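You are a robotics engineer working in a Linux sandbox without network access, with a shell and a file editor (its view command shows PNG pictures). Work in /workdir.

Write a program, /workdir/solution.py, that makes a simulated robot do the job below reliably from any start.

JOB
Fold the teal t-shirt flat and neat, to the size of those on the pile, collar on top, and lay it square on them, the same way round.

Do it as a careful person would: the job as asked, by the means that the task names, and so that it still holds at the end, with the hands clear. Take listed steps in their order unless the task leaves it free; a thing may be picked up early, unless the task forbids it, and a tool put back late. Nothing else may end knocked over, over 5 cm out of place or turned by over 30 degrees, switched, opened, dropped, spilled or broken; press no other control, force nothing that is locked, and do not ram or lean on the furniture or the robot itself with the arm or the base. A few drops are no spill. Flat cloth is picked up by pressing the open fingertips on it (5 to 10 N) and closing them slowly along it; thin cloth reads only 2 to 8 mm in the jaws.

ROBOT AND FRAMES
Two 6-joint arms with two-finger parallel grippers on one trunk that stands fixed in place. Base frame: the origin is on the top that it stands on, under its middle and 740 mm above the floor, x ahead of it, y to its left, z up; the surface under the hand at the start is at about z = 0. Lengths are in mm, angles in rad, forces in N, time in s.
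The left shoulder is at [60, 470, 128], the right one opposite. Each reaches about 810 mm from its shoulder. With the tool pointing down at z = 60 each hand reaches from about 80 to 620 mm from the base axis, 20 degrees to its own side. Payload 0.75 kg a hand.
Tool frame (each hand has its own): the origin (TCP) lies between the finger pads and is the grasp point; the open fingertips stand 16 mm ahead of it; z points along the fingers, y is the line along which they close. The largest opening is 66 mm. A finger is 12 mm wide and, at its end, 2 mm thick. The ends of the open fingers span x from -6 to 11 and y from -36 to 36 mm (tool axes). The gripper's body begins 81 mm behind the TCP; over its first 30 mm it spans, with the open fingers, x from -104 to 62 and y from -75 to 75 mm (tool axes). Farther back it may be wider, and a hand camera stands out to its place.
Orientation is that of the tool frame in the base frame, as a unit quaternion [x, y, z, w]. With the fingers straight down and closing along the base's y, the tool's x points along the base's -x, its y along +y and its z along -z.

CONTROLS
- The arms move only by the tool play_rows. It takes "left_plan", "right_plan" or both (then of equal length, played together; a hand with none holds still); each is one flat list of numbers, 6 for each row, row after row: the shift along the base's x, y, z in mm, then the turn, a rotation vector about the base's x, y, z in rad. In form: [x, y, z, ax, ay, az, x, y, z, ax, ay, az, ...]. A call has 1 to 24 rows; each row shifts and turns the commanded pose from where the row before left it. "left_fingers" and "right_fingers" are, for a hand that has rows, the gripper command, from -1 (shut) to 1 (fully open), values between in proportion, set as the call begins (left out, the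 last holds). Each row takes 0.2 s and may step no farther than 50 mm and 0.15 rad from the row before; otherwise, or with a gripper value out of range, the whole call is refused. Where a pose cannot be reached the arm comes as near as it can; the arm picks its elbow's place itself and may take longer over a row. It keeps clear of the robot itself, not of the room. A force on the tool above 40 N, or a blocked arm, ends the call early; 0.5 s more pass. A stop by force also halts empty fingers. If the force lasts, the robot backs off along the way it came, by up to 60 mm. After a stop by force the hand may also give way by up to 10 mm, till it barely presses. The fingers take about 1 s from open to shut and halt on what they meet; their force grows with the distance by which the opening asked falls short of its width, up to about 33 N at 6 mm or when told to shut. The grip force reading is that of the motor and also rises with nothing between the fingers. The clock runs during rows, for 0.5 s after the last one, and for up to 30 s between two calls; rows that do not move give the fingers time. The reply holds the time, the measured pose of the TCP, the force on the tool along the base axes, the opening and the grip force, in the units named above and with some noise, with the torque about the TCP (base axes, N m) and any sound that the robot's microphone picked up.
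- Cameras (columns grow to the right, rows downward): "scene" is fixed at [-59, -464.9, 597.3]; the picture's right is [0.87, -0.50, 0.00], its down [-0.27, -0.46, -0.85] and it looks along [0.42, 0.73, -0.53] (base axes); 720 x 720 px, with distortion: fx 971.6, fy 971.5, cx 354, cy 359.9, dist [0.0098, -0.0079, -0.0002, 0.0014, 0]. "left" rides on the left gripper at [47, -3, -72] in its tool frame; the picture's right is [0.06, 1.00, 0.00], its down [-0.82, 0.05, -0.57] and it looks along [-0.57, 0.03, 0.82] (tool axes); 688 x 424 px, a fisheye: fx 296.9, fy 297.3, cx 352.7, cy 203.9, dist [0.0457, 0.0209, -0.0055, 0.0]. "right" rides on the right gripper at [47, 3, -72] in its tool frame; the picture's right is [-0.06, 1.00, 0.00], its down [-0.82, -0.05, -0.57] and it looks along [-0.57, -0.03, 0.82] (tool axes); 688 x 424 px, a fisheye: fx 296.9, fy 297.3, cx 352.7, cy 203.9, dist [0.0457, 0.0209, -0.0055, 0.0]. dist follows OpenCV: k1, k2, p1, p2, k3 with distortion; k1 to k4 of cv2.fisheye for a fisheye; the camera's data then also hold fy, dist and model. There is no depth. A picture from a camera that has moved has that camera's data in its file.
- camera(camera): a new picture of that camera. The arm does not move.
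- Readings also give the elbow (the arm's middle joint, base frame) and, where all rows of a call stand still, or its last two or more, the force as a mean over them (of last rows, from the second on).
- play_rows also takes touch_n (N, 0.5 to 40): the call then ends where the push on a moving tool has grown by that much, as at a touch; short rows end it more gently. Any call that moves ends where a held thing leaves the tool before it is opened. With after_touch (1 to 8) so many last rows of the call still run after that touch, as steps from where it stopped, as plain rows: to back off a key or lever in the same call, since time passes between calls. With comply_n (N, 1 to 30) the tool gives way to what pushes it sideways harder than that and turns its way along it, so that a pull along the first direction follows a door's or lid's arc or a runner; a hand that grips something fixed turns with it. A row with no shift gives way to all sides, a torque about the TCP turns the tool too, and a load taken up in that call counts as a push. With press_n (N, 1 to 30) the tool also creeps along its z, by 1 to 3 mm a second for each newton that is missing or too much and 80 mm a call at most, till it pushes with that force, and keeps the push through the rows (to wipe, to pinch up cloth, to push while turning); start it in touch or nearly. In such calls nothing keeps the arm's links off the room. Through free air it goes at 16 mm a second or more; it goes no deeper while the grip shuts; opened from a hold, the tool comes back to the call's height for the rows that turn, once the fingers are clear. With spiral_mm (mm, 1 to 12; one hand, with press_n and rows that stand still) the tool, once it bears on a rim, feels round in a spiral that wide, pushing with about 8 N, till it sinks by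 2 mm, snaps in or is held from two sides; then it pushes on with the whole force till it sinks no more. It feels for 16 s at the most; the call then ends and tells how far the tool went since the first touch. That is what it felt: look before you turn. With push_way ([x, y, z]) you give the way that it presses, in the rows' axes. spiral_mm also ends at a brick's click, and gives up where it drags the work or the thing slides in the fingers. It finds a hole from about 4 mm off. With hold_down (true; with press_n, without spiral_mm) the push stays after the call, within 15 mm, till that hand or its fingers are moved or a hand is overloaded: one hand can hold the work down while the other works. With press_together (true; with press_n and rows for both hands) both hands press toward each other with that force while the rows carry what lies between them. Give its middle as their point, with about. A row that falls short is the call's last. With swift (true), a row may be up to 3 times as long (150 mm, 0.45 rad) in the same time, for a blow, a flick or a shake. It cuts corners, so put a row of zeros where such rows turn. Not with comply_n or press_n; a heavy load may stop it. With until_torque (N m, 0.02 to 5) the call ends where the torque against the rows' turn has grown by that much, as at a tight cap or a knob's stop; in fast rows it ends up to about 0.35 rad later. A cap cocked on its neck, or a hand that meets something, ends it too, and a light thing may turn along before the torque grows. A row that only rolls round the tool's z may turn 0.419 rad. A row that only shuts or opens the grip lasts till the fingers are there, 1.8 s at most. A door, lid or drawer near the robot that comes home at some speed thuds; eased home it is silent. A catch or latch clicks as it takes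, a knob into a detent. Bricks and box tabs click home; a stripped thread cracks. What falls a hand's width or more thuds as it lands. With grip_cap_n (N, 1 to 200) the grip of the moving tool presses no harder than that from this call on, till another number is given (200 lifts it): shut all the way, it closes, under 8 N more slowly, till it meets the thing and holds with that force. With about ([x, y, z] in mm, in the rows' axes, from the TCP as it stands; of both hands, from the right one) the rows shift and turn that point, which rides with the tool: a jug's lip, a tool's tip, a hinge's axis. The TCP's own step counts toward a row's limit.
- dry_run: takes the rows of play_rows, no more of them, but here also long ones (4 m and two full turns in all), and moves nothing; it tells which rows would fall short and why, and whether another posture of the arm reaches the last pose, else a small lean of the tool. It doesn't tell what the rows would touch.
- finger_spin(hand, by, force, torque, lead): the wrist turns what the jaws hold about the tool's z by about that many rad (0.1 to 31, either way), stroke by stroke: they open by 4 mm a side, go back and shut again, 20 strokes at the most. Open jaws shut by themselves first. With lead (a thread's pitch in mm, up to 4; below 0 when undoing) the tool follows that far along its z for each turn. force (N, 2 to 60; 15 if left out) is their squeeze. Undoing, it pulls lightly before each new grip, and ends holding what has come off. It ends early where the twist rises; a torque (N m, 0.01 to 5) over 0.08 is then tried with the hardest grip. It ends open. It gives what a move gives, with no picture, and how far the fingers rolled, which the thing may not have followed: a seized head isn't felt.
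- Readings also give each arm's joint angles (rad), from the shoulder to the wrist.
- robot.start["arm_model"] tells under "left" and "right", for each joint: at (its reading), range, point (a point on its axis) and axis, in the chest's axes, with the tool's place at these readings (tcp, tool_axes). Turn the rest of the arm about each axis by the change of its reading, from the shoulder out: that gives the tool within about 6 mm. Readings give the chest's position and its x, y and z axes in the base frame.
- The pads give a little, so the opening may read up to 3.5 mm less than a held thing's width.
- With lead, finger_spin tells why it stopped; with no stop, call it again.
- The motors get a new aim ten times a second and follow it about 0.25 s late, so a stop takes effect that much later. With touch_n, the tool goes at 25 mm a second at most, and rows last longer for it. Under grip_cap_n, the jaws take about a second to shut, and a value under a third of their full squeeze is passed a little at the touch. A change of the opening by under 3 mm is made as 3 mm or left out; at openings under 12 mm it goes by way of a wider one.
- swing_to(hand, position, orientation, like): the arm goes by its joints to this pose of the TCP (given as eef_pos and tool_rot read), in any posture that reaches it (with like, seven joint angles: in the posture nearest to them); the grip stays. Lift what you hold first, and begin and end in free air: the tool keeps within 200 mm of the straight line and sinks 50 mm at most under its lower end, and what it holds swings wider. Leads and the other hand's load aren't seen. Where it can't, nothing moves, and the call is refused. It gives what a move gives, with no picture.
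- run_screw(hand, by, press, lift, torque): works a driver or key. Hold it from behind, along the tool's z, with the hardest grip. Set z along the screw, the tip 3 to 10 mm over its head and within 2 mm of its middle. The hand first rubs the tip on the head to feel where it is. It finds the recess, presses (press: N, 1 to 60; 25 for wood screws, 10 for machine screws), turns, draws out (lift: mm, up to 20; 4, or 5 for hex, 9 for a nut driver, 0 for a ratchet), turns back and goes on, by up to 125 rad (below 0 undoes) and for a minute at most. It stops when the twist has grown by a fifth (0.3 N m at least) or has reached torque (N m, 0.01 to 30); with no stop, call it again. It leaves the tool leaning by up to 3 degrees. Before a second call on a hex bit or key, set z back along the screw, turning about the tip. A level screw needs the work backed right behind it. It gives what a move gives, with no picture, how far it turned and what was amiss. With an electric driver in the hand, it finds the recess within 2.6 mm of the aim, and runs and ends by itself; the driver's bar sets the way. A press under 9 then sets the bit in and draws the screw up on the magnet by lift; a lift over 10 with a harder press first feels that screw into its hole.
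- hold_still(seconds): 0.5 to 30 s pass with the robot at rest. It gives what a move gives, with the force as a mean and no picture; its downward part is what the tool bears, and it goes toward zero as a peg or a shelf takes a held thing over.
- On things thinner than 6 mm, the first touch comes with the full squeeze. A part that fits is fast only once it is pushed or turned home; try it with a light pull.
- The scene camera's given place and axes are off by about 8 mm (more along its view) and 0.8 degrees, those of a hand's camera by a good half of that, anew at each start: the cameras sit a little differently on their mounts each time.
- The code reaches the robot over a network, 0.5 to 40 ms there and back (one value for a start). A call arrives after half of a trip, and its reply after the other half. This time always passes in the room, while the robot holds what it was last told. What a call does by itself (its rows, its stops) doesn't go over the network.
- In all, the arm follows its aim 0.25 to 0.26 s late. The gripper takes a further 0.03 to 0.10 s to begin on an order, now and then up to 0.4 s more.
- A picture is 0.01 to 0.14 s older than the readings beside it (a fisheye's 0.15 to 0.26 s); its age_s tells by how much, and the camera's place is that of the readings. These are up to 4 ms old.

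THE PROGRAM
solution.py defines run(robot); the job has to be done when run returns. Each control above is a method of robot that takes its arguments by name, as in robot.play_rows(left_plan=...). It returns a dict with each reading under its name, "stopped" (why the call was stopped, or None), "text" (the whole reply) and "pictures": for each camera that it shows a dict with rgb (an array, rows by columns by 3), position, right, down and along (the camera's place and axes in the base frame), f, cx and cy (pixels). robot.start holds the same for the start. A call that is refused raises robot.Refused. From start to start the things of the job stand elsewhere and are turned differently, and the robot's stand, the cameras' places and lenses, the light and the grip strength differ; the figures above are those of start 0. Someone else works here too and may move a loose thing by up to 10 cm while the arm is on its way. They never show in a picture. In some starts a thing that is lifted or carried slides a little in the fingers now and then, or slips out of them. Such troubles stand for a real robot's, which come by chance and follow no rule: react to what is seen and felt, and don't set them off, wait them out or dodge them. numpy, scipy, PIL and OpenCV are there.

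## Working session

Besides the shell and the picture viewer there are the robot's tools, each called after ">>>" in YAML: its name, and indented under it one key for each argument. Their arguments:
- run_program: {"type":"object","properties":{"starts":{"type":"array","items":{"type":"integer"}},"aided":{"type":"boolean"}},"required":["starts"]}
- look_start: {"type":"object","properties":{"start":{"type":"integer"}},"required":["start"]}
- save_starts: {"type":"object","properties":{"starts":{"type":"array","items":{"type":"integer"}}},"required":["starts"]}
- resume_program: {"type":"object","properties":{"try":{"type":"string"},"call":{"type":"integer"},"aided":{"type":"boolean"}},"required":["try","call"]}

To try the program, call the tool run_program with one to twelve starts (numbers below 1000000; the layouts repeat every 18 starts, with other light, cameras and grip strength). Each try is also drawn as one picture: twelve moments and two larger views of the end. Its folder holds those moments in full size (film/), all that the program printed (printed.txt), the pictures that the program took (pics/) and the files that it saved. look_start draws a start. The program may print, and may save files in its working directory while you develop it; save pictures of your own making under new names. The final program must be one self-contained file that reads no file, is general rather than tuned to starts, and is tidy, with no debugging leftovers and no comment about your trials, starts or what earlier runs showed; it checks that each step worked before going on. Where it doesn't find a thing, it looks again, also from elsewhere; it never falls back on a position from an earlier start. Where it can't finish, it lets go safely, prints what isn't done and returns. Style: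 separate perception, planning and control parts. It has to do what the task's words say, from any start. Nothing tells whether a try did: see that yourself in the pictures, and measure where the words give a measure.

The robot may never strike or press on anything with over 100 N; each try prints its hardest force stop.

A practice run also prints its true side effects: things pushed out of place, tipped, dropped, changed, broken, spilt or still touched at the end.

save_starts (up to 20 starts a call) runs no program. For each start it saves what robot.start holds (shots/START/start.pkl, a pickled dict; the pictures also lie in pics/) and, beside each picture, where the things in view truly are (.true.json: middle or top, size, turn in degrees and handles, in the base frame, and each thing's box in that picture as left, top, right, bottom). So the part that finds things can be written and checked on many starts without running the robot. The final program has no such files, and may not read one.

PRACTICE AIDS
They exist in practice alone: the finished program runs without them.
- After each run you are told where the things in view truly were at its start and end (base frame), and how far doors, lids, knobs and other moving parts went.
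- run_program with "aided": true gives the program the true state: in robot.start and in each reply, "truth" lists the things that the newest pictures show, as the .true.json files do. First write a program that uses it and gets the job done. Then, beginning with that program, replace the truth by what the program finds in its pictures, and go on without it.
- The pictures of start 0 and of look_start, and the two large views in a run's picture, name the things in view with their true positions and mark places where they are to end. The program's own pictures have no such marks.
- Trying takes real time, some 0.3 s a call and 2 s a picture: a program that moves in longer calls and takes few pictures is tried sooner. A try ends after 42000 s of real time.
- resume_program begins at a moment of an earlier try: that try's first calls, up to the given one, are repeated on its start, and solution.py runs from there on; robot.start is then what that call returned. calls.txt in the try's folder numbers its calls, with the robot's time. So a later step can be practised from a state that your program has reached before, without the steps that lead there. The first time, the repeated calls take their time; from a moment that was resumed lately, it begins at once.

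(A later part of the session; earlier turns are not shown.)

```bash
cd /workdir/dev; cat src/00_head.py src/05_arm.py src/10_cameras.py
```

```text
"""Fold the crumpled t-shirt like those on the pile and lay it on them.

The robot looks how the shirt lies, does the step that this calls for, and looks again. The steps are:
stretch it by its sleeves, lay it flat by its hem, fold both sides under, crease these folds, fold it in half onto
the pile, and pat it flat there.

Lengths are in mm, angles in degrees, all in the base frame unless said otherwise.
"""
import itertools
import math
from contextlib import suppress
from dataclasses import dataclass, field, replace

import cv2
import numpy as np
from scipy import ndimage
from scipy.optimize import least_squares
from scipy.spatial.transform import Rotation as Rot

HANDS = ('left', 'right')
TIP = 16.0  # the fingertips stand this far ahead of the TCP
FULL_OPENING = 66.0
UP = np.array([0.0, 0.0, 1.0])
BODY_LENGTH, HALF_BODY, HALF_SPAN, SHIRT_AREA = 425.0, 157.0, 240.0, 148000.0  # of the shirt lying open
FOLDED_HEIGHT = 22.0
FLARE = 6.0  # the side folds widen while they hang, so they are made that far inside the pile's edges
CAUTIOUS_REACH = 530.0  # no hand goes farther ahead till it is seen how much room there is


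class Trouble(Exception):
    """A step did not work out; the job goes on from a new look."""


class Slip(Trouble):
    """The shirt has left a hand in the air."""


def unit(v):
    return np.asarray(v, float) / (np.linalg.norm(v, axis=-1, keepdims=True) + 1e-9)


def dot(a, b):
    return (a * b).sum(-1)


def heading(v):
    return math.degrees(math.atan2(v[1], v[0]))


def towards(angle):
    return np.array([math.cos(math.radians(angle)), math.sin(math.radians(angle))])


def left_of(v):
    return np.array([-v[1], v[0]])


def wrap(angle):
    return (angle + 180) % 360 - 180


def distance(a, b):
    return float(np.linalg.norm(np.subtract(a, b)))


@dataclass
class Frame:
    """A place and a direction on the table: a ahead along it, b to its left."""
    origin: np.ndarray
    angle: float

    @classmethod
    def across(cls, left, right):
        return cls((left + right) / 2, wrap(heading(left - right) - 90))

    @property
    def ahead(self):
        return towards(self.angle)

    @property
    def left(self):
        return left_of(self.ahead)

    def point(self, a, b=0.0):
        return self.origin + np.multiply.outer(a, self.ahead) + np.multiply.outer(b, self.left)

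    def at(self, a, b=0.0, turn=0.0):
        return Frame(self.point(a, b), self.angle + turn)

    def local(self, points):
        return (np.asarray(points)[..., :2] - self.origin) @ np.c_[self.ahead, self.left]


@dataclass
class Pile:
    """The top shirt of the pile; its frame lies in its middle and points to the collar."""
    frame: Frame
    length: float
    width: float
    top: float
    look: np.ndarray = None  # where it has ink


@dataclass
class Room:
    """What is known of the surroundings; the wall's frame lies at its foot and points into it."""
    table: float = 0.0
    wall: Frame = field(default_factory=lambda: Frame(np.array([CAUTIOUS_REACH, 0.0]), 0.0))
    pile: Pile = None


# ---------------------------------------------------------------- the arms' geometry

SHOULDER = {'left': np.array([60.0, 470.0, 128.0]), 'right': np.array([60.0, -470.0, 128.0])}
UPPER_ARM, FOREARM, WRIST = 305.9, 300.0, 199.8
SOFTNESS = np.radians([0.35, 0.23]) / 1000  # of shoulder and elbow, in rad per N mm
FRICTION = np.array([1700.0, 850.0])  # N mm
HAND_WEIGHT = 7.0  # N


def arm_links(hand, tcp, fingers):
    """Elbow, wrist and the elbow's axis, for TCP places and directions of the fingers."""
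    wrist = tcp - WRIST * fingers
    reach = wrist - SHOULDER[hand]
    span = np.clip(np.linalg.norm(reach, axis=-1, keepdims=True), 50, UPPER_ARM + FOREARM - 0.01)
    along = (UPPER_ARM ** 2 - FOREARM ** 2 + span ** 2) / (2 * span)
    hinge = unit(np.cross(UP, reach))
    elbow = SHOULDER[hand] + along * unit(reach) + np.sqrt(UPPER_ARM ** 2 - along ** 2) * np.cross(unit(reach), hinge)
    return elbow, wrist, hinge


def turn_joints(hand, tcp, tool, angles):
    """Where the tool gets to when the six joints turn on by these angles."""
    fingers = tool.apply(UP)
    elbow, wrist, hinge = arm_links(hand, tcp, fingers)
    forearm = unit(wrist - elbow)
    joints = [(SHOULDER[hand], UP), (SHOULDER[hand], hinge), (elbow, hinge),
              (wrist, forearm), (wrist, unit(np.cross(forearm, fingers))), (wrist, fingers)]
    for (point, axis), angle in zip(joints[::-1], angles[::-1]):
        turn = Rot.from_rotvec(axis * angle, degrees=True)
        tcp, tool = point + turn.apply(tcp - point), turn * tool
    return tcp, tool


def trailing(hand, tcp, fingers, force):
    """How far the tool will lie off its command along a track; force is the reading where the track begins."""
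    elbow, wrist, hinge = arm_links(hand, tcp, fingers)
    joints = np.stack([np.broadcast_to(SHOULDER[hand], elbow.shape), elbow], 1)
    wrist_levers, tcp_levers = (np.cross(hinge[:, None], p[:, None] - joints) for p in (wrist, tcp))
    upper, fore = unit(elbow - SHOULDER[hand]), unit(wrist - elbow)
    angles = np.c_[np.arctan2(dot(upper, np.cross(hinge, UP)), upper[:, 2]), np.arccos(dot(upper, fore))]
    torques = [wrist_levers[0] @ force]
    for turn in np.diff(angles, axis=0):
        torques.append(np.clip(torques[-1] - turn / SOFTNESS, -FRICTION, FRICTION))
    return np.einsum('nj,nji->ni', SOFTNESS * (torques - HAND_WEIGHT * wrist_levers[..., 2]), tcp_levers)


# ---------------------------------------------------------------- perception: cameras

FINGER_CORNERS = np.array([[6.0, -33.5, TIP], [6.0, 33.5, TIP]])  # of the open fingers, in tool axes
LENS_RADIUS = 330.0  # px


@dataclass
class View:
    """A hand camera's picture, with the camera's pose and the tool's."""
    hand: str
    rgb: np.ndarray
    position: np.ndarray
    axes: np.ndarray
    lens: dict
    tcp: np.ndarray
    tool: Rot
    clear: np.ndarray = None

    @classmethod
    def of(cls, hand, picture, tcp, tool):
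        lens = {k: picture[k] for k in ('f', 'fy', 'cx', 'cy', 'dist')}
        axes = np.array([picture[k] for k in ('right', 'down', 'along')])
        return cls(hand, picture['rgb'], np.array(picture['position']), axes, lens, tcp, tool)

    def pixels(self, points):
        lens = self.lens
        x, y, z = np.moveaxis((points - self.position) @ self.axes.T, -1, 0)
        out = np.hypot(x, y) + 1e-9
        angle = np.minimum(np.arctan2(out, z), 1.4)
        scale = angle * np.polyval(np.r_[lens['dist'][::-1], 1], angle ** 2) / out
        return np.stack([lens['f'] * x * scale + lens['cx'], lens['fy'] * y * scale + lens['cy']], -1)

    def sample(self, image, points):
        uv = self.pixels(points).astype(np.float32)
        return cv2.remap(image, uv[..., 0], uv[..., 1], cv2.INTER_LINEAR)


@dataclass
class Mount:
    """What is learnt about a hand's camera and the arm that carries it."""
    clear: np.ndarray  # the pixels that the fingers leave free
    tint: float  # the table's tealness
    shift: np.ndarray  # of the camera, in tool axes
    turn: np.ndarray = field(default_factory=lambda: np.zeros(3))  # of the camera, in tool axes
    offsets: np.ndarray = field(default_factory=lambda: np.zeros(6))  # of the joints from their readings

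    def corrected(self, view):
        tcp, tool = turn_joints(view.hand, view.tcp, view.tool, self.offsets)
        to_tool = view.tool.inv()
        return replace(view, position=tcp + tool.apply(to_tool.apply(view.position - view.tcp) + self.shift),
                       axes=(tool * Rot.from_rotvec(self.turn, degrees=True) * to_tool).apply(view.axes),
                       tcp=tcp, tool=tool, clear=self.clear)


def tealness(rgb):
    red, green = rgb[..., 0].astype(np.float32), rgb[..., 1].astype(np.float32)
    return (green - red) / (green + red + 15)


def find_mount(views):
    """Measures the mount by the fingertips: they are what stays dark in all views of one camera."""
    first = views[0]
    greens = [cv2.GaussianBlur(v.rgb[..., 1].astype(np.float32), (0, 0), 0.7) for v in views]
    light = np.max([g / np.median(g[20:260, 270:440]) for g in greens], 0)
    corners = first.tcp + first.tool.apply(FINGER_CORNERS)
    row, col = np.indices(light.shape)
    clear = (np.hypot(col - first.lens['cx'], row - first.lens['cy']) < LENS_RADIUS).astype(np.uint8)
    seen = []
    for (u, v), outward in zip(first.pixels(corners), (-1, 1)):
        near = np.hypot(col - u - 10 * outward, row - v - 10) < 48
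        level = np.mean(np.percentile(light[near], [12, 60]))
        labels, _ = ndimage.label(ndimage.binary_opening(near & (light < level), iterations=1))
        finger = labels == 1 + np.argmax(np.bincount(labels.ravel())[1:])
        reach = np.where(finger, -row - 0.7 * outward * col, -np.inf)
        corner = np.array(np.unravel_index(reach.argmax(), reach.shape)[::-1], float)
        seen.append(corner)
        outline = np.array([[-5, -6], [-10, 28], [38, 300], [400, 300], [400, 48], [145, 46]]) * [outward, 1] + corner
        cv2.fillPoly(clear, [outline.astype(np.int32)], 0)

    def misses(shift):
        return np.r_[(first.pixels(corners - first.tool.apply(shift)) - seen).ravel(), shift / 4]

    table = np.concatenate([tealness(v.rgb)[20:260, 270:440].ravel() for v in views])
    return Mount(clear, float(np.median(table[table < 0.12])), least_squares(misses, np.zeros(3)).x)


def landmarks(view, height=30.0):
    """Small features of a view, as their rough places and their descriptors."""
    chart = Chart.around(Frame(np.array([250.0, 0.0]), 0.0), 720, 1000, 1.0)
    points = chart.points(height)
    grey = view.sample(cv2.cvtColor(view.rgb, cv2.COLOR_RGB2GRAY), points)
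    usable = cv2.erode(view.sample(view.clear, points), np.ones((9, 9)))
    sift = cv2.SIFT_create(contrastThreshold=0.008)
    spots = list({(round(k.pt[0]), round(k.pt[1])): k for k in sift.detect(grey, usable)}.values())
    for spot in spots:
        spot.angle = 0
    spots, descriptors = sift.compute(grey, spots)
    places = chart.place(np.array([k.pt[::-1] for k in spots]).reshape(-1, 2))
    return np.c_[places, np.full(len(places), height)], descriptors


def match_landmarks(views):
    """Pairs of rays (in their cameras' axes) that show the same feature, with the numbers of their views."""
    found = [landmarks(v) for v in views]
    rays = [unit(places - v.position) @ v.axes.T for v, (places, _) in zip(views, found)]
    pairs = []
    for (i, (places_i, looks_i)), (j, (places_j, looks_j)) in itertools.combinations(enumerate(found), 2):
        if distance(views[i].position, views[j].position) < 50 or min(len(places_i), len(places_j)) < 2:
            continue
        for best, second in cv2.BFMatcher().knnMatch(looks_i, looks_j, k=2):
            a, b = best.queryIdx, best.trainIdx
            if best.distance < 0.7 * second.distance and distance(places_i[a], places_j[b]) < 110:
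                pairs.append((i, j, rays[i][a], rays[j][b]))
    if len(pairs) < 40:
        raise Trouble('the views have too little in common')
    return [np.array(column) for column in zip(*pairs)]


def cross_rays(views, pairs):
    """By how many pixels each pair of rays misses, and where they come closest."""
    first, second, rays_a, rays_b = pairs
    eyes, axes = np.array([v.position for v in views]), np.array([v.axes for v in views])
    a, b = np.einsum('ni,nij->nj', rays_a, axes[first]), np.einsum('ni,nij->nj', rays_b, axes[second])
    base = eyes[second] - eyes[first]
    miss = 150 * (dot(unit(np.cross(a, base)), b) - dot(unit(np.cross(b, base)), a))
    cos = dot(a, b)
    depth = (dot(base, a) - cos * dot(base, b)) / (1 - cos ** 2 + 1e-9)
    return miss, eyes[first] + a * depth[:, None]


def adjust_mounts(views, mounts):
    """The mounts with which the views agree best, and the places of the features in them."""
    pairs = match_landmarks([mounts[v.hand].corrected(v) for v in views])
    likely = np.array([0.5, 0.5, 0.5, 1.0, 0.5, 0.5, 2.5, 2.5, 2.5])

    def adjusted(x):
        return {h: replace(mounts[h], turn=e[:3], offsets=e[3:]) for h, e in zip(HANDS, x.reshape(2, -1) * likely)}

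    def crossed(x):
        trial = adjusted(x)
        return cross_rays([trial[v.hand].corrected(v) for v in views], pairs)

    def residuals(x, scale):
        miss = crossed(x)[0]
        return np.r_[np.sign(miss) * np.sqrt(np.log1p((miss / scale) ** 2)), x]

    x = np.zeros(2 * len(likely))
    for scale in (10, 4, 2, 1):
        x = least_squares(residuals, x, args=(scale,), max_nfev=8).x
    miss, places = crossed(x)
    return adjusted(x), places[abs(miss) < 1]
```

```bash
cd /workdir/dev; cat src/20_maps.py
```

```text
# ---------------------------------------------------------------- perception: the table from above

CLOTH = 0.17  # what is that much more teal than the table is cloth
LOOK_CELL = 2.0  # of the picture that is kept of the pile's print
WHOLE_PRINT = 0.7  # the least match of a print that lies open


@dataclass
class Chart:
    """A grid over the table; its rows run back from the frame's origin, its columns to the right."""
    frame: Frame
    shape: tuple
    cell: float

    @classmethod
    def around(cls, frame, length, width, cell):
        shape = int(length / cell) | 1, int(width / cell) | 1
        return cls(frame.at(shape[0] // 2 * cell, shape[1] // 2 * cell), shape, cell)

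    def place(self, index):
        return self.frame.point(-self.cell * index[..., 0], -self.cell * index[..., 1])

    def points(self, height=None):
        flat = self.place(np.moveaxis(np.indices(self.shape), 0, -1))
        return flat if height is None else np.dstack([flat, np.full(self.shape, height)])

    def sample(self, image, points):
        index = (-self.frame.local(points) / self.cell).astype(np.float32)
        values = ndimage.map_coordinates(image.astype(np.float32), np.moveaxis(index, -1, 0).reshape(2, -1), order=1)
        return values.reshape(index.shape[:-1])

    def disc(self, radius):
        size = int(2 * radius / self.cell) | 1
        return cv2.getStructuringElement(cv2.MORPH_ELLIPSE, (size, size))


TABLE_CHART = Chart.around(Frame(np.array([310.0, 40.0]), 0.0), 760, 1000, 2.0)


@dataclass
class Map:
    """A chart filled from pictures: their colours, how teal they are, and where anything was seen."""
    chart: Chart
    rgb: np.ndarray
    teal: np.ndarray
    known: np.ndarray

    @property
    def plain(self):
        """Cloth without print."""
        return self.known & (cv2.GaussianBlur(self.teal, (0, 0), 0.7) > CLOTH)

    @property
    def cloth(self):
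        """Cloth, with the print on it."""
        plain = cv2.morphologyEx(self.plain.astype(np.uint8), cv2.MORPH_OPEN, self.chart.disc(1.5))
        return ndimage.binary_fill_holes(plain)

    @property
    def ink(self):
        return self.cloth & self.known & (self.teal < CLOTH)


def hide_pile(view, room):
    """The view's clear pixels without those that the pile covers."""
    pile, clear = room.pile, view.clear.copy()
    a, b = pile.length / 2 + 14, pile.width / 2 + 14
    steps = np.linspace(-1, 1, 7)
    rim = np.concatenate([pile.frame.point(a * steps, s * b) for s in (-1, 1)] +
                         [pile.frame.point(s * a, b * steps) for s in (-1, 1)])
    box = np.concatenate([np.c_[rim, np.full(len(rim), z)] for z in (room.table, pile.top)])
    box = box[unit(box - view.position) @ view.axes[2] > 0.25]
    if len(box) > 2:
        cv2.fillConvexPoly(clear, cv2.convexHull(view.pixels(box).astype(np.int32)), 0)
    return clear


def draw_map(views, mounts, chart, height, room=None):
    """Each cell is taken from the view that sees it most steeply; with room, the pile and the wall are left out."""
    points = chart.points(height)
    rgb, teal, best = np.zeros(chart.shape + (3,), np.uint8), np.zeros(chart.shape, np.float32), np.zeros(chart.shape)
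    for view in views:
        clear = hide_pile(view, room) if room else view.clear
        steep = unit(view.position - points)[..., 2] * (view.sample(clear * 255, points) > 250)
        take = steep > best
        best[take] = steep[take]
        rgb[take] = view.sample(view.rgb, points)[take]
        teal[take] = tealness(rgb[take]) - mounts[view.hand].tint
    known = best > 0.3
    if room:
        known &= room.wall.local(points)[..., 0] < 5
    return Map(chart, rgb, teal * known, known)


def blob(mask, seed=None):
    """The connected part of mask that is largest, or that holds most of seed."""
    labels, count = ndimage.label(mask)
    sizes = np.bincount(labels[mask if seed is None else mask & seed], minlength=count + 1)
    if not sizes.any():
        raise Trouble('no cloth in view')
    return labels == sizes.argmax()


def find_wall(table_map):
    """The foot of the partition: the straight line beyond which the table's colour turns darker and bluer."""
    rgb = cv2.GaussianBlur(table_map.rgb.astype(np.float32), (0, 0), 1) + 10
    blue = np.log(rgb[..., 2]) - 2 * np.log(rgb[..., 0])
    usable = cv2.erode((table_map.known & (table_map.teal < 0.25)).astype(np.uint8), table_map.chart.disc(6))
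    ahead, along = np.meshgrid(np.arange(460.0, 720, 2), np.arange(-400.0, 450, 5), indexing='ij')
    best = (0.0, None)
    for angle in np.arange(-20, 20.1, 0.5):
        points = Frame(np.zeros(2), angle).point(ahead, along)
        value, valid = table_map.chart.sample(blue, points), table_map.chart.sample(usable, points) > 0.99
        step = (np.clip(value[5:] - value[:-5], -0.4, 0.4) * (valid[5:] & valid[:-5])).sum(1)
        if step.max() > best[0]:
            best = step.max(), Frame(towards(angle) * (ahead[step.argmax(), 0] + 5), angle)
    return best[1] if best[0] > 4 else None


# ---------------------------------------------------------------- perception: the pile and the shirt

def spread_of(mask, chart, frame):
    """Back, front, right and left edge of mask in frame; a side is where most of its length lies."""
    a, b = frame.local(chart.place(np.argwhere(mask))).T
    back, front = np.percentile(a, [0.3, 99.7])
    middle = (a > back + 0.2 * (front - back)) & (a < front - 0.2 * (front - back))
    right, left = np.percentile(b[middle], [1, 99]) + np.array([-0.01, 0.01]) * np.ptp(b[middle])
    return back, front, right, left


def mirror_axis(mask, chart, angles):
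    """The frame about whose axis mask is most nearly symmetric, and the part of it that is."""
    points = chart.place(np.argwhere(mask))[::3]

    def mirrored(angle):
        frame = Frame(points.mean(0), angle)
        a, b = frame.local(points).T
        return frame, chart.sample(mask, frame.point(a, -b)).mean()

    return max(map(mirrored, angles), key=lambda m: m[1])


def find_print_spot(table_map):
    """Where most ink lies together, and how much of it, in square mm."""
    cell = table_map.chart.cell
    ink = cv2.boxFilter(table_map.ink.astype(np.float32), -1, (int(130 / cell),) * 2, normalize=False)
    ink = cv2.GaussianBlur(ink, (0, 0), 15 / cell)
    return table_map.chart.place(np.array(np.unravel_index(ink.argmax(), ink.shape))), ink.max() * cell ** 2


def find_folded(top_map, top):
    """The folded shirt whose print shows whole; the print lies off its middle, away from the collar."""
    chart = top_map.chart
    spot, amount = find_print_spot(top_map)
    if amount < 1800:
        raise Trouble('no folded shirt in view')
    ink = top_map.ink & (np.linalg.norm(chart.points() - spot, axis=-1) < 95)
    cloth = top_map.cloth.astype(np.uint8)
    core = blob(cv2.morphologyEx(cloth, cv2.MORPH_OPEN, chart.disc(45)) > 0, ink)
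    shirt = blob((cv2.dilate(core.astype(np.uint8), chart.disc(26)) & cloth) > 0, ink)
    rough = heading(chart.place(np.argwhere(shirt)).mean(0) - chart.place(np.argwhere(ink)).mean(0))
    frame, _ = mirror_axis(shirt, chart, rough + np.arange(-20, 20.1, 0.5))
    back, front, right, left = spread_of(shirt, chart, frame)
    if front - back > 0.7 * BODY_LENGTH:
        raise Trouble('the print in view is not on a folded shirt')
    frame = frame.at((back + front) / 2, (right + left) / 2)
    look = chart.sample(ink, Chart.around(frame, front - back, left - right, LOOK_CELL).points())
    return Pile(frame, front - back, left - right, top, look)


def find_pile(views, mounts, features):
    """The pile, roughly; its height is that of the features on its print."""
    spot = find_print_spot(draw_map(views, mounts, TABLE_CHART, 50))[0]
    heights = features[np.linalg.norm(features[:, :2] - spot, axis=1) < 70, 2]
    if len(heights) < 5:
        raise Trouble('the height of the pile does not show')
    top = float(np.median(heights))
    return find_folded(draw_map(views, mounts, Chart.around(Frame(spot, 0), 400, 400, 1.5), top), top)


def find_chest(table_map, pile):
    """Where the face of the pile's top shirt lies on this shirt, by their prints; None if its print is not open."""
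    spot, amount = find_print_spot(table_map)
    if amount < 500:
        return None
    ink = cv2.GaussianBlur(table_map.ink.astype(np.float32), (0, 0), 2 / table_map.chart.cell)
    model = cv2.GaussianBlur(pile.look, (0, 0), 2 / LOOK_CELL)

    def match(angle):
        chart = Chart.around(Frame(spot, angle), pile.length + 200, pile.width + 140, LOOK_CELL)
        scores = cv2.matchTemplate(table_map.chart.sample(ink, chart.points()), model, cv2.TM_CCORR)
        index = np.array(np.unravel_index(scores.argmax(), scores.shape)) + np.array(model.shape) // 2
        return scores.max() / (model ** 2).sum(), Frame(chart.place(index), wrap(angle))

    rough = max(map(match, np.arange(0, 360, 6.0)), key=lambda m: m[0])[1].angle
    score, frame = max(map(match, rough + np.arange(-5, 5.1, 1)), key=lambda m: m[0])
    return frame if score > WHOLE_PRINT else None


@dataclass
class Shirt:
    """The loose shirt as it lies."""
    map: Map
    mask: np.ndarray
    ink: np.ndarray = None
    unmoved: bool = False  # since it was last looked for

    @classmethod
    def on(cls, table_map):
        mask = blob(table_map.cloth)
        if mask.sum() * table_map.chart.cell ** 2 < 8000:
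            raise Trouble('the shirt is not in view')
        return cls(table_map, mask)

    @property
    def points(self):
        return self.map.chart.place(np.argwhere(self.mask))

    @property
    def area(self):
        return self.mask.sum() * self.map.chart.cell ** 2

    def extreme(self, direction, near=None, radius=np.inf):
        points = self.points
        if near is not None:
            points = points[np.linalg.norm(points - near, axis=1) < radius]
        if not len(points):
            raise Trouble('no cloth where a corner should be')
        reach = points @ direction
        return points[reach > reach.max() - 2].mean(0)

    def edge(self, near, outward, radius):
        """Where the line through near leaves the cloth in the direction outward."""
        line = near + np.arange(-radius, radius, 0.5)[:, None] * outward
        inside = np.flatnonzero(self.map.chart.sample(self.mask, line) > 0.5)
        if not len(inside) or inside[-1] == len(line) - 1:
            raise Trouble('no edge where one should be')
        return line[inside[-1]]

    def lobe(self, corner, radius=30.0):
        points = self.points
        return points[np.linalg.norm(points - corner, axis=1) < radius].mean(0)

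    def sides(self, frame, ahead):
        """How far it reaches to the left and to the right of frame's axis, so far ahead."""
        a, b = frame.local(self.points).T
        across = b[abs(a - ahead) < 8]
        return np.array([across.max(initial=0), -across.min(initial=0)])

    def ends(self):
        points = self.points
        longest = towards(max(range(0, 180, 5), key=lambda angle: np.ptp(points @ towards(angle))))
        return [self.extreme(longest), self.extreme(-longest)]

    def rear_corners(self, frame):
        return [self.extreme(unit(side * frame.left - frame.ahead)) for side in (1, -1)]


def find_shirt(views, mounts, room, before=None):
    """The loose shirt. Its ink is sought view by view: on a heap, some of them show it merged with the table."""
    def drawn(some):
        return draw_map(some, mounts, TABLE_CHART, room.table + 5, room)

    shirt = Shirt.on(drawn(views))
    near = cv2.dilate(shirt.mask.astype(np.uint8), TABLE_CHART.disc(20)) > 0
    unmoved = bool(before) and (shirt.mask != before.mask).sum() < 0.2 * shirt.mask.sum()
    return replace(shirt, ink=near & np.any([drawn([view]).ink for view in views], 0), unmoved=unmoved)


def find_sleeve_ends(shirt):
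    """In a heap as it is tossed down, the sleeves trail to either side of the chest, which the print marks."""
    chart = shirt.map.chart
    if shirt.ink.sum() * chart.cell ** 2 < 200 or shirt.area > 0.35 * SHIRT_AREA:
        return None
    trail = heading(shirt.points.mean(0) - np.median(chart.place(np.argwhere(shirt.ink)), 0))
    return [shirt.extreme(towards(trail + turn)) for turn in (-62, 68)]


def find_neighbouring_corners(shirt):
    """On cloth that lies doubled: the corner that stands off the line between its ends, and the end next to it."""
    ends = shirt.ends()
    line = Frame.across(*ends)
    apex = max((shirt.extreme(way * line.ahead) for way in (1, -1)), key=lambda corner: abs(line.local(corner)[0]))
    end = min(ends, key=lambda end: abs(distance(end, apex) - 2 * HALF_BODY))
    return sorted([apex, end], key=lambda corner: -corner @ towards(70))


def find_hem_corners(shirt, chest):
    """The left and the right corner of the hem, if the body lies open; its wider end has the sleeves."""
    frame = chest
    if not chest:
        frame, symmetry = mirror_axis(shirt.mask, shirt.map.chart, np.arange(0, 180, 2.0))
        if symmetry < 0.85 or shirt.area < 0.5 * SHIRT_AREA:
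            return None
        if sum(frame.local(shirt.extreme(side * frame.left))[0] for side in (1, -1)) < 0:
            frame = frame.at(0, turn=-180)
    corners = shirt.rear_corners(frame)
    return corners if 1.3 * HALF_BODY < distance(*corners) < 2.25 * HALF_BODY else None


def lies_face_down(shirt):
    return shirt.area > 0.8 * SHIRT_AREA and find_print_spot(shirt.map)[1] < 500


def lies_straight(shirt, chest):
    """Whether it lies face up at its full length, with the collar away from the robot."""
    if not chest or abs(chest.angle) > 35:
        return False
    a, b = chest.local(shirt.points).T
    lanes = [a[abs(b - lane) < 6] for lane in (-45, 0, 45)]
    return all(len(lane) and np.ptp(lane) > BODY_LENGTH - 30 for lane in lanes)


def centre_line(shirt, chest):
    """The chest's frame moved onto the line between the middles of the strip's two ends."""
    front, back = (chest.point(ahead, np.subtract(*shirt.sides(chest, ahead)) / 2) for ahead in (50, -280))
    return Frame(front, heading(front - back)).at(-50)


def strip_error(shirt, chest, pile):
    """The strip's worst fault, as a part of what may pass: sticking out, a wrong width, bulging."""
    stations = pile.length / 2 - np.arange(50, BODY_LENGTH - 20, 16)
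    beyond = np.array([shirt.sides(chest, ahead) for ahead in stations]) - (pile.width / 2 - FLARE)
    surplus = beyond.sum(1)
    bulge = surplus[len(surplus) // 2] - (surplus[0] + surplus[-1]) / 2
    return max(beyond.max() / 33, abs(np.median(surplus)) / 18, bulge / 20)


def stacking_error(top_map, chest, pile):
    """How far the shirt on the pile is off its corners, or any cloth beyond its edges."""
    half = np.array([pile.length, pile.width]) / 2
    corners = (half * [[1, 1], [1, -1], [-1, 1], [-1, -1]]).T
    off = abs(pile.frame.local(chest.point(*corners)) - corners.T).max()
    return max(off, (abs(pile.frame.local(Shirt.on(top_map).points)) - half).max())


def find_shift(before, now):
    """How far the cloth in the close map now lies from where the map before has it, and the part that still differs."""
    chart, margin = now.chart, 45
    shape = tuple(n + 2 * int(margin / chart.cell) for n in chart.shape)
    wide = Chart(chart.frame.at(margin, margin), shape, chart.cell)
    was_known = before.chart.sample(before.known, wide.points())
    was = before.chart.sample(before.plain, wide.points()) * was_known
    cloth, bare = now.plain.astype(np.float32), (now.known & ~now.plain).astype(np.float32)
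    differ = cv2.matchTemplate(was, bare, cv2.TM_CCORR) + cv2.matchTemplate(was_known - was, cloth, cv2.TM_CCORR)
    differ /= np.maximum(cv2.matchTemplate(was_known, cloth + bare, cv2.TM_CCORR), 1)
    shifts = np.moveaxis(np.indices(differ.shape), 0, -1) * chart.cell - margin
    index = np.unravel_index((differ + 2e-5 * (shifts ** 2).sum(-1)).argmin(), differ.shape)
    return Frame(np.zeros(2), chart.frame.angle).point(*shifts[index]), float(differ[index])
```

```bash
cd /workdir/dev; cat src/30_planning.py
```

```text
# ---------------------------------------------------------------- planning: arm postures

DOWN = Rot.from_quat([0, 1, 0, 0])
YAW_MIDDLE = {'left': -55.0, 'right': 55.0}  # the wrist rolls half a turn either way from about here
HAND_BALLS = np.array([  # x, y, z, radius in tool axes: fingers, body, both cameras, wrist
    [0, -22, -50, 20], [0, 22, -50, 20], [0, -48, -96, 30], [0, 48, -96, 30], [44, 0, -88, 22],
    [-55, 0, -105, 25], [-95, 0, -125, 38], [0, 0, -140, 38], [0, 0, -200, 44]], float)
ARM_BALLS = np.array([[0.2, 32], [0.4, 32], [0.6, 32], [0.8, 32], [1.0, 45]])  # part of the way to the elbow, radius
BALL_RADII = np.r_[HAND_BALLS[:, 3], ARM_BALLS[:, 1]]
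POLE = ((60.0, 58.0), (120.0, 40.0), (900.0, 20.0))  # on the base's axis: up to which height, radius
WALL_HEIGHT = 340.0
LEAST_REACH = {'left': 130.0, 'right': 235.0}  # of the wrist; the right elbow has no room to lean back
SIDE_LIMIT = 550.0  # a wall may stand right beside an arm's plate
TILTS = np.array([t for t in itertools.product(np.arange(-80, 81, 8.0), repeat=2) if np.hypot(*t) <= 80])
TWISTS = np.array([0, -15, 15, -30, 30, -45, 45, -60, 60], float)
FORBIDDEN = 10000.0  # the cost of a pose that is out of reach or too near to something
HOVER = 65.0  # from so far off, a pinch is aimed


def rotation(yaw, tilt):
    """The tool pointing down, turned by yaw, its fingers then leaned by the vector tilt."""
    yaw, tilt = np.radians(yaw), np.radians(tilt)
    zero = np.zeros_like(yaw)
    lean = Rot.from_rotvec(np.stack([tilt[..., 1], -tilt[..., 0], zero], -1))
    return lean * Rot.from_rotvec(np.stack([zero, zero, yaw], -1)) * DOWN


def reachable_yaw(hand, yaw):
    return YAW_MIDDLE[hand] + wrap(yaw - YAW_MIDDLE[hand])


@dataclass
class Pose:
    """Where the fingertips are and how the tool is turned; at yaw 0 they close along y."""
    tip: np.ndarray
    yaw: float = 0.0
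    tilt: np.ndarray = field(default_factory=lambda: np.zeros(2))

    @classmethod
    def of(cls, hand, tip, rot):
        z = rot.apply(UP)
        tilt = unit(z[:2]) * math.degrees(math.acos(np.clip(-z[2], -1, 1)))
        yaw = heading((rot.inv() * rotation(0.0, tilt)).inv().apply([1, 0, 0]) * [1, -1, 1])
        return cls(tip, reachable_yaw(hand, yaw), tilt)

    @property
    def rot(self):
        return rotation(self.yaw, self.tilt)

    def moved(self, shift):
        return replace(self, tip=self.tip + shift)

    def drawn_back(self, by):
        return self.moved(-by * self.rot.apply(UP))

    def blend(self, other, part):
        return Pose(*(a + (b - a) * part for a, b in
                      ((self.tip, other.tip), (self.yaw, other.yaw), (self.tilt, other.tilt))))


def postures(hand, tip, yaw, tilt):
    """For many tool turns at one tip place: the balls that bound the arm, and how far it is overstrained."""
    tool = rotation(yaw, tilt).as_matrix()
    x, y, z = np.moveaxis(tool, -1, 0)
    tcp = tip - TIP * z
    elbow, wrist, hinge = arm_links(hand, tcp, z)
    reach, upper, fore = wrist - SHOULDER[hand], unit(elbow - SHOULDER[hand]), unit(wrist - elbow)
    twist = np.arctan2(dot(hinge, z), dot(np.cross(hinge, fore), z))
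    pitch = np.arccos(dot(fore, z))
    roll = np.degrees(np.arctan2(reach[:, 1], reach[:, 0])) - yaw
    roll = np.radians(roll + wrap(np.degrees(np.arctan2(dot(fore, y), -dot(fore, x))) - roll))
    beyond = (pitch - 2.03, 0.35 - pitch, abs(twist) - 1.7, abs(roll) - 2.8,
              np.arccos(upper[:, 2]) - 1.4, np.arccos(dot(upper, fore)) - 2.45)  # rad
    strain = 100 * np.maximum(beyond, 0).sum(0) + np.maximum(np.linalg.norm(reach, axis=1) - 588, 0)
    strain += np.maximum(LEAST_REACH[hand] - np.linalg.norm(reach[:, :2], axis=1), 0)
    hand_balls = tcp[:, None] + np.einsum('nij,bj->nbi', tool, HAND_BALLS[:, :3])
    arm_balls = wrist[:, None] + ARM_BALLS[:, :1] * (elbow - wrist)[:, None]
    return np.concatenate([hand_balls, arm_balls], 1), strain


def room_clearance(room, balls):
    """The least gap between each set of balls and the table, the wall, the pole and the pile."""
    z = balls[..., 2] - room.table
    gaps = [z + 6, SIDE_LIMIT - abs(balls[..., 1]),
            np.maximum(-room.wall.local(balls)[..., 0], z - WALL_HEIGHT)]
    from_pole = np.hypot(np.maximum(balls[..., 0], 0), balls[..., 1])  # no arm gets round behind it
    gaps += [np.hypot(np.maximum(from_pole - radius, 0), np.maximum(z - top, 0)) for top, radius in POLE]
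    if room.pile:
        pile = room.pile
        outside = np.maximum(abs(pile.frame.local(balls)) - [pile.length / 2, pile.width / 2], 0)
        gaps.append(np.hypot(np.linalg.norm(outside, axis=-1), np.maximum(balls[..., 2] - pile.top, 0)))
    return (np.min(gaps, 0) - BALL_RADII).min(-1)


def crowding(gap):
    return FORBIDDEN * (gap < 8) + 20 * np.maximum(8 - gap, 0) + 0.6 * np.maximum(30 - gap, 0)


def best_poses(room, choices, back=0.0):
    """choices: hand -> (tip, yaws, tilts, costs). Gives the cheapest poses that keep clear, and their cost.

    With back, they must also keep clear when drawn back that far along the fingers.
    """
    rated = {}
    for hand, (tip, yaw, tilt, cost) in choices.items():
        balls, strain = postures(hand, tip, yaw, tilt)
        if back:
            drawn_back, more = postures(hand, tip - back * rotation(yaw, tilt).apply(UP), yaw, tilt)
            strain, cost = np.maximum(strain, more), cost + crowding(room_clearance(room, drawn_back))
        cost = cost + FORBIDDEN * (strain > 0) + 20 * strain + crowding(room_clearance(room, balls))
        order = np.argsort(cost)
        order = np.r_[order[:40], order[40:600:8]]
        rated[hand] = order, cost[order], balls[order]
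    if len(rated) == 1:
        picks, total = [0], next(iter(rated.values()))[1][0]
    else:
        (_, cost_a, balls_a), (_, cost_b, balls_b) = rated.values()
        apart = np.linalg.norm(balls_a[:, None, :, None] - balls_b[None, :, None], axis=-1)
        cost = cost_a[:, None] + cost_b + crowding((apart - BALL_RADII[:, None] - BALL_RADII).min((2, 3)))
        picks, total = np.unravel_index(cost.argmin(), cost.shape), cost.min()
    poses = {}
    for (hand, (tip, yaw, tilt, _)), pick in zip(choices.items(), picks):
        index = rated[hand][0][pick]
        poses[hand] = Pose(np.asarray(tip, float), float(yaw[index]), tilt[index])
    return poses, float(total)


def free_choices(wish, before, firm):
    """Any turn of the tool, priced by how far it is from the wish and from the pose before.

    firm is a further price on the lean that would turn held cloth within its own plane.
    """
    yaw = np.repeat(wish.yaw + TWISTS, len(TILTS))
    tilt = np.tile(TILTS + wish.tilt, (len(TWISTS), 1))
    cost = 0.8 * abs(yaw - wish.yaw) + np.linalg.norm(tilt - wish.tilt, axis=1)
    cost += firm * abs((tilt - wish.tilt) @ towards(wish.yaw))
    if before:
        cost += 0.01 * ((yaw - before.yaw) ** 2 + ((tilt - before.tilt) ** 2).sum(1))
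    return wish.tip, yaw, tilt, cost


def pinch_choices(tip, yaw, slack, wished_tilt):
    """Turns that keep both fingertips level: the tool may lean only about the line along which they close."""
    twist, lean = (g.ravel() for g in np.meshgrid(np.arange(-slack, slack + 1, 5.0), np.arange(-48, 49, 3.0)))
    turn = np.radians(yaw + twist)
    tilt = lean[:, None] * np.c_[np.cos(turn), np.sin(turn)]
    return tip, yaw + twist, tilt, 1.5 * abs(twist) + np.linalg.norm(tilt - wished_tilt, axis=1)


def plan_path(room, wishes, start=None, firm=0.0):
    """wishes: a list of hand -> Pose. Gives the nearest poses that can be had, and their cost."""
    path, total = [], 0.0
    for wish in wishes:
        before = path[-1] if path else start or {}
        poses, cost = best_poses(room, {h: free_choices(w, before.get(h), firm) for h, w in wish.items()})
        path.append(poses)
        total += cost
    return path, total


@dataclass
class Grasp:
    """A place on the cloth's outline and how to pinch it."""
    kind: str  # 'corner', 'edge' or 'spot'
    point: np.ndarray
    outward: np.ndarray
    closing: float  # the heading along which the fingers close
    opening: float
    inset: float = 0.0
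    slack: float = 15.0  # by which the closing heading may be missed
    lean: float = 0.0  # wished for, with the fingers pointing inward
    layers: int = 1  # of cloth that the pinch has to take

    @property
    def centre(self):
        return self.point - self.inset * self.outward

    def found_on(self, shirt, shift):
        """The same grasp on a new view of the shirt, which shows it shifted by about that much."""
        point = self.point + shift
        if self.kind == 'corner':
            point = shirt.extreme(self.outward, point, 22)
        elif self.kind == 'edge':
            point = shirt.edge(point, self.outward, 32)
        return replace(self, point=point)


@dataclass
class Way:
    """Where a hand carries what it holds: the place, how far that is turned, and the wished lean of the fingers."""
    tip: np.ndarray
    turn: float = 0.0
    tilt: np.ndarray = field(default_factory=lambda: np.zeros(2))


def plan_carry(room, grasps, legs, firm):
    """The pinch poses from which the legs (lists of hand -> Way) are carried out best, the legs' poses, the cost."""
    plans = []
    ways = [way for leg in legs for way in leg]
    for flips in itertools.product((-90, 90), repeat=len(grasps)):
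        yaws = {h: reachable_yaw(h, g.closing + flip) for (h, g), flip in zip(grasps.items(), flips)}
        choices = {h: pinch_choices(np.r_[g.centre, room.table], yaws[h], g.slack, -g.lean * g.outward)
                   for h, g in grasps.items()}
        pinch, cost = best_poses(room, choices, HOVER)
        if cost > FORBIDDEN:
            continue
        wishes = [{h: Pose(w.tip, pinch[h].yaw + w.turn, w.tilt) for h, w in way.items()} for way in ways]
        path, more = plan_path(room, wishes, pinch, firm)
        plans.append((3 * cost + more, pinch, path))
    if not plans:
        return None, None, np.inf
    cost, pinch, path = min(plans, key=lambda plan: plan[0])
    ends = np.cumsum([len(leg) for leg in legs])
    return pinch, [path[end - len(leg):end] for end, leg in zip(ends, legs)], cost


def spaced_like(poses, planned, got):
    """The poses with the hands as much farther apart, and as much out of level, as got is against planned."""
    if len(poses) == 1:
        return poses
    line, planned, got = (p['left'].tip - p['right'].tip for p in (poses, planned, got))
    half = (unit(line) * (np.linalg.norm(got) - np.linalg.norm(planned)) + UP * (got - planned)) / 2
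    return {'left': poses['left'].moved(half), 'right': poses['right'].moved(-half)}


def plan_travel(room, start, goal, height=130.0):
    """A way for the hands over the things on the table."""
    level = room.table + height
    a, b = ({h: p.moved(UP * max(level - p.tip[2], 0)) for h, p in poses.items()} for poses in (start, goal))
    far = max(max(distance(a[h].tip, b[h].tip) / 110, abs(a[h].yaw - b[h].yaw) / 40) for h in goal)
    wishes = [{h: a[h].blend(b[h], part) for h in goal} for part in np.linspace(0, 1, 2 + int(far))]
    return plan_path(room, wishes)[0] + [goal]
```

```bash
cd /workdir/dev; cat src/35_handlings.py
```

```text
# ---------------------------------------------------------------- planning: how the shirt is handled

SIDES = {'left': 1, 'right': -1}
TABLE_MIDDLE = np.array([320.0, 90.0])  # of the part that both hands reach
PLACES = np.array(list(itertools.product(np.arange(420.0, 561, 10), np.arange(-40.0, 261, 10))))
ZIGZAG = 27.0  # by which the hands go beyond the left fold before they turn back
HANDS_APART = 78.0  # on the strip: so far in, the pinches keep the side folds shut
PLEAT = 26.0  # of each half of the strip, taken up into the fingers


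@dataclass
class Handling:
    """Pinches, the legs (ways, mm a row) along which they are carried, and where the fingers slip off to."""
    name: str
    grasps: dict
    legs: list
    away: dict = field(default_factory=dict)
    firm: float = 0.0


@dataclass
class Plan:
    """A handling with the poses for its pinches and its legs."""
    handling: Handling
    pinch: dict
    paths: list
    cost: float

    @property
    def name(self):
        return self.handling.name


@dataclass
class Patting:
    """Poses in which the fingertips, so far open, press the cloth flat."""
    name: str
    poses: list
    opening: float


def choose_plan(room, handlings):
    """For the first handling that the arms can do, else the one they come nearest to; None if no pinch is in reach."""
    plans = []
    for handling in handlings:
        legs = [ways for ways, _ in handling.legs]
        plans.append(Plan(handling, *plan_carry(room, handling.grasps, legs, handling.firm)))
        if plans[-1].cost < FORBIDDEN:
            break
    return min((plan for plan in plans if plan.pinch), key=lambda plan: plan.cost, default=None)


@dataclass
class Hold:
    """The line between the two pinches: the left hand is on its frame's left."""
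    frame: Frame
    half: float
    floor: float
    leans: dict

    @classmethod
    def of(cls, grasps, room, stretch=0.0):
        left, right = (grasps[h].centre for h in HANDS)
        leans = {h: g.lean for h, g in grasps.items()}
        return cls(Frame.across(left, right), distance(left, right) / 2 + stretch, room.table, leans)

    def over(self, frame, ahead, height, lean=0.0):
        """The hands' ways with the line across frame, so far ahead of it and so high."""
        turn = wrap(frame.angle - self.frame.angle)
        return {h: Way(np.r_[frame.point(ahead, side * self.half), self.floor + height], turn,
                       lean * frame.ahead - side * self.leans[h] * frame.left) for h, side in SIDES.items()}

    def along(self, frame, *stations):
        return [self.over(frame, *station) for station in stations]


def table_clearance(room, points):
    """How far places on the table lie from the wall, the pole's foot, the arms' plates and the pile."""
    pile = room.pile
    from_pile = abs(pile.frame.local(points)) - [pile.length / 2 + 10, pile.width / 2 + 10]
    from_plates = np.maximum(points[..., 0] - 170, 370 - abs(points[..., 1]))
    return np.min([-room.wall.local(points)[..., 0], np.linalg.norm(points, axis=-1) - POLE[0][1], from_plates,
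                   from_pile.max(-1), 450 - points[..., 1]], 0)


def excess(value, scale):
    return (np.maximum(value, 0) / scale) ** 2


def choose_place(room, outline, visits, angles, wrists=()):
    """The frame in which cloth of this half outline lies clear and the visits (hand, a, b, height) are easiest.

    wrists are places (hand, a, b) over which a wrist must get for the next pinch.
    """
    outline = np.concatenate([np.linspace(p, q, 6) for p, q in zip(outline, outline[1:])])
    cloth = np.concatenate([outline * [1, part] for part in np.linspace(-1, 1, 7)])
    options = []
    for angle in angles:
        turn = Frame(np.zeros(2), angle)
        cost = excess(30 - table_clearance(room, PLACES[:, None] + turn.point(*cloth.T)).min(1), 6)
        for hand, a, b, height in visits:
            tip = PLACES + turn.point(a, b)
            out = np.linalg.norm(tip - SHOULDER[hand][:2], axis=1)
            stretch = np.hypot(out, height + WRIST + TIP - SHOULDER[hand][2])
            cost += excess(stretch - 560, 80) + excess(stretch - 785, 6)
            cost += excess(200 - out, 25) + excess(135 - np.linalg.norm(tip, axis=1), 20)
            cost += excess(room.wall.local(tip)[:, 0] + 70, 25) * (height < WALL_HEIGHT)
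        for hand, a, b in wrists:
            cost += excess(np.linalg.norm(PLACES + turn.point(a, b) - SHOULDER[hand][:2], axis=1) - 555, 8)
        options.append((cost.min(), Frame(PLACES[cost.argmin()], angle)))
    return min(options, key=lambda option: option[0])[1]


def both_hands(a, half, height):
    return [(hand, a, side * half, height) for hand, side in SIDES.items()]


def plan_stretch(room, shirt, ends, span):
    """Lifts the heap by two ends, draws them that far apart, and lays it down with the rest towards the robot."""
    middle = shirt.points.mean(0)
    ends = sorted(map(shirt.lobe, ends), key=lambda end: -end[1])
    grasps = {h: Grasp('spot', end, unit(end - middle), closing=100, opening=43, slack=30)
              for h, end in zip(HANDS, ends)}
    wide = replace(Hold.of(grasps, room), frame=Frame(middle, 0.0), half=min(span / 2, HALF_SPAN) - 15)
    outline = [(25, 0), (25, HALF_SPAN), (-60, HALF_SPAN), (-70, HALF_BODY + 20), (-300, HALF_BODY + 20), (-300, 0)]
    place = choose_place(room, outline, both_hands(0, wide.half, 35) + both_hands(-270, wide.half, 370), [0])
    lift = [{h: Way(np.r_[g.centre, room.table + 190]) for h, g in grasps.items()},
            replace(wide, half=170).over(place, -200, 370), wide.over(place, -270, 370)]
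    lay = wide.along(place, (-280, 300), (-220, 220), (-130, 130), (-40, 70), (0, 35))
    yield Handling('stretch', grasps, [(lift, 35), (lay, 30)])


def plan_flattening(room, shirt, corners):
    """Hangs the shirt from a left and a right corner and lays it out flat, ending with them near the robot."""
    edge, length = Frame.across(*corners), BODY_LENGTH
    inward = np.sign(edge.local(shirt.points.mean(0))[0])
    outward = [unit(side * edge.left - inward * edge.ahead) for side in SIDES.values()]
    grasps = {h: Grasp('corner', corner, out, closing=heading(out), opening=33, inset=5)
              for h, corner, out in zip(HANDS, corners, outward)}
    hold = Hold.of(grasps, room)
    outline = [(0, 0), (-95, HALF_SPAN - 15), (-195, 200), (-170, HALF_BODY), (-length, HALF_BODY), (-length, 0)]
    place = choose_place(room, outline, both_hands(20, hold.half, length) + both_hands(-length, hold.half, 10),
                         np.arange(-25, 1, 2.5), [('left', -170, -75), ('right', 130 - length, -75)])
    lift = hold.along(hold.frame, (70 * inward, 150), (150 * inward, 320))
    lift += hold.along(place, (-70, length + 35), (20, length + 15))
    lay = hold.along(place, (20, length + 3), (-35, length - 30), (-220, 215), (-335, 110, 15), (20 - length, 35, 30))
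    legs = [(lift, 35), (lay, 28), (hold.along(place, (5 - length, 10, 30)), 15)]
    away = {h: 12 * unit(side * place.left - place.ahead) for h, side in SIDES.items()}
    for slack in (10, 45):
        yield Handling('flatten', {h: replace(g, slack=slack) for h, g in grasps.items()}, legs, away)


def fold_line_grasps(shirt, collar, corners, half):
    """Grasps at the shoulder and at the hem, just inside the fold line that lies by half to the right."""
    shoulder, hem = collar.at(-20), collar.at(-BODY_LENGTH)
    if corners and distance(*corners) > 1.65 * HALF_BODY:
        hem = Frame.across(*corners)
    top, bottom = (shirt.edge(end.point(0, 6 - min(out, shirt.sides(end, -30 * way)[1])), way * end.ahead, 45)
                   for end, way, out in ((shoulder, 1, half - 4), (hem, -1, half + 5)))
    line = unit(top - bottom)
    return {'left': Grasp('edge', top, line, closing=heading(line) + 90, opening=42, inset=17),
            'right': Grasp('edge', bottom, -line, closing=heading(line) + 90, opening=54, inset=24, layers=2)}


def plan_side_folds(room, shirt, chest, corners):
    """Hangs the shirt from its right fold line and lays it down in a zigzag, which tucks both sides under."""
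    half, length = room.pile.width / 2 - FLARE, BODY_LENGTH
    grasps = fold_line_grasps(shirt, chest.at(room.pile.length / 2), corners, half)
    hold = Hold.of(grasps, room, stretch=7)
    visits = [(hand, a, b, height) for hand, a in zip(HANDS, (-30, 10 - length))
              for b, height in ((-110, 360), (50, 170), (0, 100), (-half, 10))]
    strip = choose_place(room, [(0, 0), (0, half + 13), (-length, half + 13), (-length, 0)],
                         visits + both_hands(-length / 2, half, 0), np.arange(-10, 6, 2.5))
    fold = strip.at(-10 - length / 2, half, turn=-90)  # on the left fold, pointing to the right one
    left, right = shirt.sides(chest, -room.pile.length / 2)
    right = np.clip(right, half - 20, half)
    missed = left + right - 2 * half if abs(left - half) < 30 else 0  # by folds that are there already
    width, hang = 2 * half - missed / 2 - 3, right + HALF_SPAN - 1
    sleeve = ZIGZAG + hang - width + 3
    lift = hold.along(hold.frame, (-40, 130), (-90, 260))
    lift += hold.along(fold, (half + ZIGZAG + 10, hang + 36), (sleeve + 8, hang + 36))
    touch_down = hold.along(fold, (sleeve, hang))
    lay_left_side = hold.along(fold, (ZIGZAG + 72, width + 71), (ZIGZAG - 8, width))
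    lay_middle = hold.along(fold, (52, width - 35), (width / 2, width / 2 + 4, -15), (width - 23, 40, -30))
    set_down = hold.along(fold, (width - 1, 16, -30))
    legs = [(lift, 35), (touch_down, 18), (lay_left_side, 25), (lay_middle, 22), (set_down, 15)]
    yield Handling('fold', grasps, legs, {h: 10 * fold.ahead for h in HANDS})


def plan_stacking(room, shirt, chest):
    """Lifts the strip at its middle, so that the halves hang back to back, and lays it on the pile, collar first."""
    pile = room.pile
    front, strip = pile.length / 2, centre_line(shirt, chest)
    edges = [shirt.edge(strip.point(-front - 4, side * pile.width / 2), side * strip.left, 45)
             for side in SIDES.values()]
    inset = (distance(*edges) - HANDS_APART) / 2
    grasps = {h: Grasp('edge', edge, side * strip.left, closing=strip.angle, opening=FULL_OPENING, inset=inset,
                       slack=0, lean=lean, layers=4) for (h, side), edge, lean in zip(SIDES.items(), edges, (44, 4))}
    hold = Hold.of(grasps, room, stretch=3)
    lift = hold.along(hold.frame, (35, 90), (85, 175), (100, 260))
    hold = replace(hold, floor=pile.top)
    hang, rear = pile.length + 4 - PLEAT, -front - 4
    for start in front + np.array([25, 10, -5]):
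        reach = distance(pile.frame.point(start, hold.half), SHOULDER['left'][:2])
        skew = np.interp(reach, (600, 720), (-7, 11))  # the cloth hangs farther right as the left arm stretches
        landing = pile.frame.at(start, skew)
        legs = [(lift, 22), (hold.along(landing, (8, hang + 42)), 25), (hold.along(landing, (0, hang + 15)), 12),
                (hold.along(landing, (-45, hang - 25)), 18), (hold.along(pile.frame, (0, front), (rear + 58, 48)), 20),
                (hold.along(pile.frame, (rear + PLEAT, 20)), 12)]
        yield Handling('stack', grasps, legs, {h: -10 * pile.frame.ahead for h in HANDS}, firm=1.0)


def plan_drag(room, shirt):
    """Draws a shirt that lies out of reach towards the middle, with one hand."""
    way = TABLE_MIDDLE - shirt.points.mean(0)
    spot = shirt.lobe(shirt.extreme(unit(way)))
    grasp = Grasp('spot', spot, unit(way), closing=90, opening=40, slack=45)
    for hand in sorted(HANDS, key=lambda h: distance(spot, SHOULDER[h][:2])):
        ways = [{hand: Way(np.r_[spot + part * way, room.table + 30])} for part in (0.6, 1.2)]
        yield Handling('drag', {hand: grasp}, [(ways, 25)])


def plan_trailing(room, poses, hand):
    """The path on which hand lays the shirt across the table, while the other hand, which lost it, stands aside."""
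    aside = {h: Pose(np.array([330.0, 420 * side, 300]), poses[h].yaw) for h, side in SIDES.items()}
    tips = [np.r_[TABLE_MIDDLE + (100, SIDES[hand] * out - 30), room.table + height]
            for out, height in ((-150, 400), (40, 170), (240, 25))]
    path = plan_path(room, [{**aside, hand: replace(aside[hand], tip=tip)} for tip in tips])[0]
    return plan_travel(room, poses, path[0], height=280) + path[1:]


def pat_poses(room, hand, frame, spots, height):
    """Poses with both fingertips in line with frame; spots that are out of reach are left out."""
    yaw = reachable_yaw(hand, frame.angle - 90 * SIDES[hand])
    options = [best_poses(room, {hand: pinch_choices(np.r_[frame.point(*spot), height], yaw, 10, np.zeros(2))})
               for spot in spots]
    return [poses for poses, cost in options if cost < FORBIDDEN]


def plan_creasing(room, shirt, chest):
    """Pats along both side folds of the strip, so that they keep their shape when it is lifted."""
    lane = shirt.sides(chest, -room.pile.length / 2).mean() - 12
    spots = [(a, side * lane) for side in (1, -1) for a in np.linspace(50, -265, 5)[::side]]
    return Patting('crease', pat_poses(room, 'left', centre_line(shirt, chest), spots, room.table + 18), 40)


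def plan_smoothing(room, chest):
    """Pats the shirt on the pile all over; the sides come first, so that they do not spread."""
    lane = room.pile.width / 2 - 28
    spots = [(a, part * lane) for a in (-55, 40) for part in (1, -1, 0, 0.55, -0.55)]
    return Patting('smooth', pat_poses(room, 'right', chest, spots, room.pile.top + FOLDED_HEIGHT), 46)


def next_handlings(room, shirt, chest, history, neat_strip):
    """What would bring the shirt on from how it lies, the best first."""
    corners, sleeves, last = find_hem_corners(shirt, chest), find_sleeve_ends(shirt), history[-1]
    if neat_strip and last == 'crease':
        yield plan_stacking(room, shirt, chest)
    if lies_straight(shirt, chest) and (last == 'flatten' or not corners):
        yield plan_side_folds(room, shirt, chest, corners)
    if corners:
        hem = Frame.across(*corners)
        if -30 < hem.angle < 110 and lies_face_down(shirt):  # hung from its right side, it is turned like a page
            yield plan_flattening(room, shirt, [shirt.extreme(towards(hem.angle - 35)), corners[1]])
        yield plan_flattening(room, shirt, corners if abs(hem.angle) < 110 else corners[::-1])
    if sleeves and set(history) <= {'start', 'trouble'}:
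        yield plan_stretch(room, shirt, sleeves, 2 * HALF_SPAN)
    if last in ('stretch', 'flatten') and shirt.area > 0.4 * SHIRT_AREA:
        yield plan_flattening(room, shirt, find_neighbouring_corners(shirt))
    yield plan_stretch(room, shirt, shirt.ends(), distance(*shirt.ends()) + 50)
    yield plan_drag(room, shirt)


def plan_next(room, shirt, history):
    """The next step; history names those so far. With each fold that was made, more is let pass in the strip."""
    chest = find_chest(shirt.map, room.pile)
    lenience = 1 + 0.3 * history[:-1].count('fold')
    neat_strip = lies_straight(shirt, chest) and strip_error(shirt, chest, room.pile) < lenience
    if neat_strip and history[-1] == 'fold':
        return plan_creasing(room, shirt, chest)
    for handlings in next_handlings(room, shirt, chest, history, neat_strip):
        with suppress(Trouble):
            plan = choose_plan(room, handlings)
            if plan:
                return plan
    raise Trouble('the shirt is out of reach')
```

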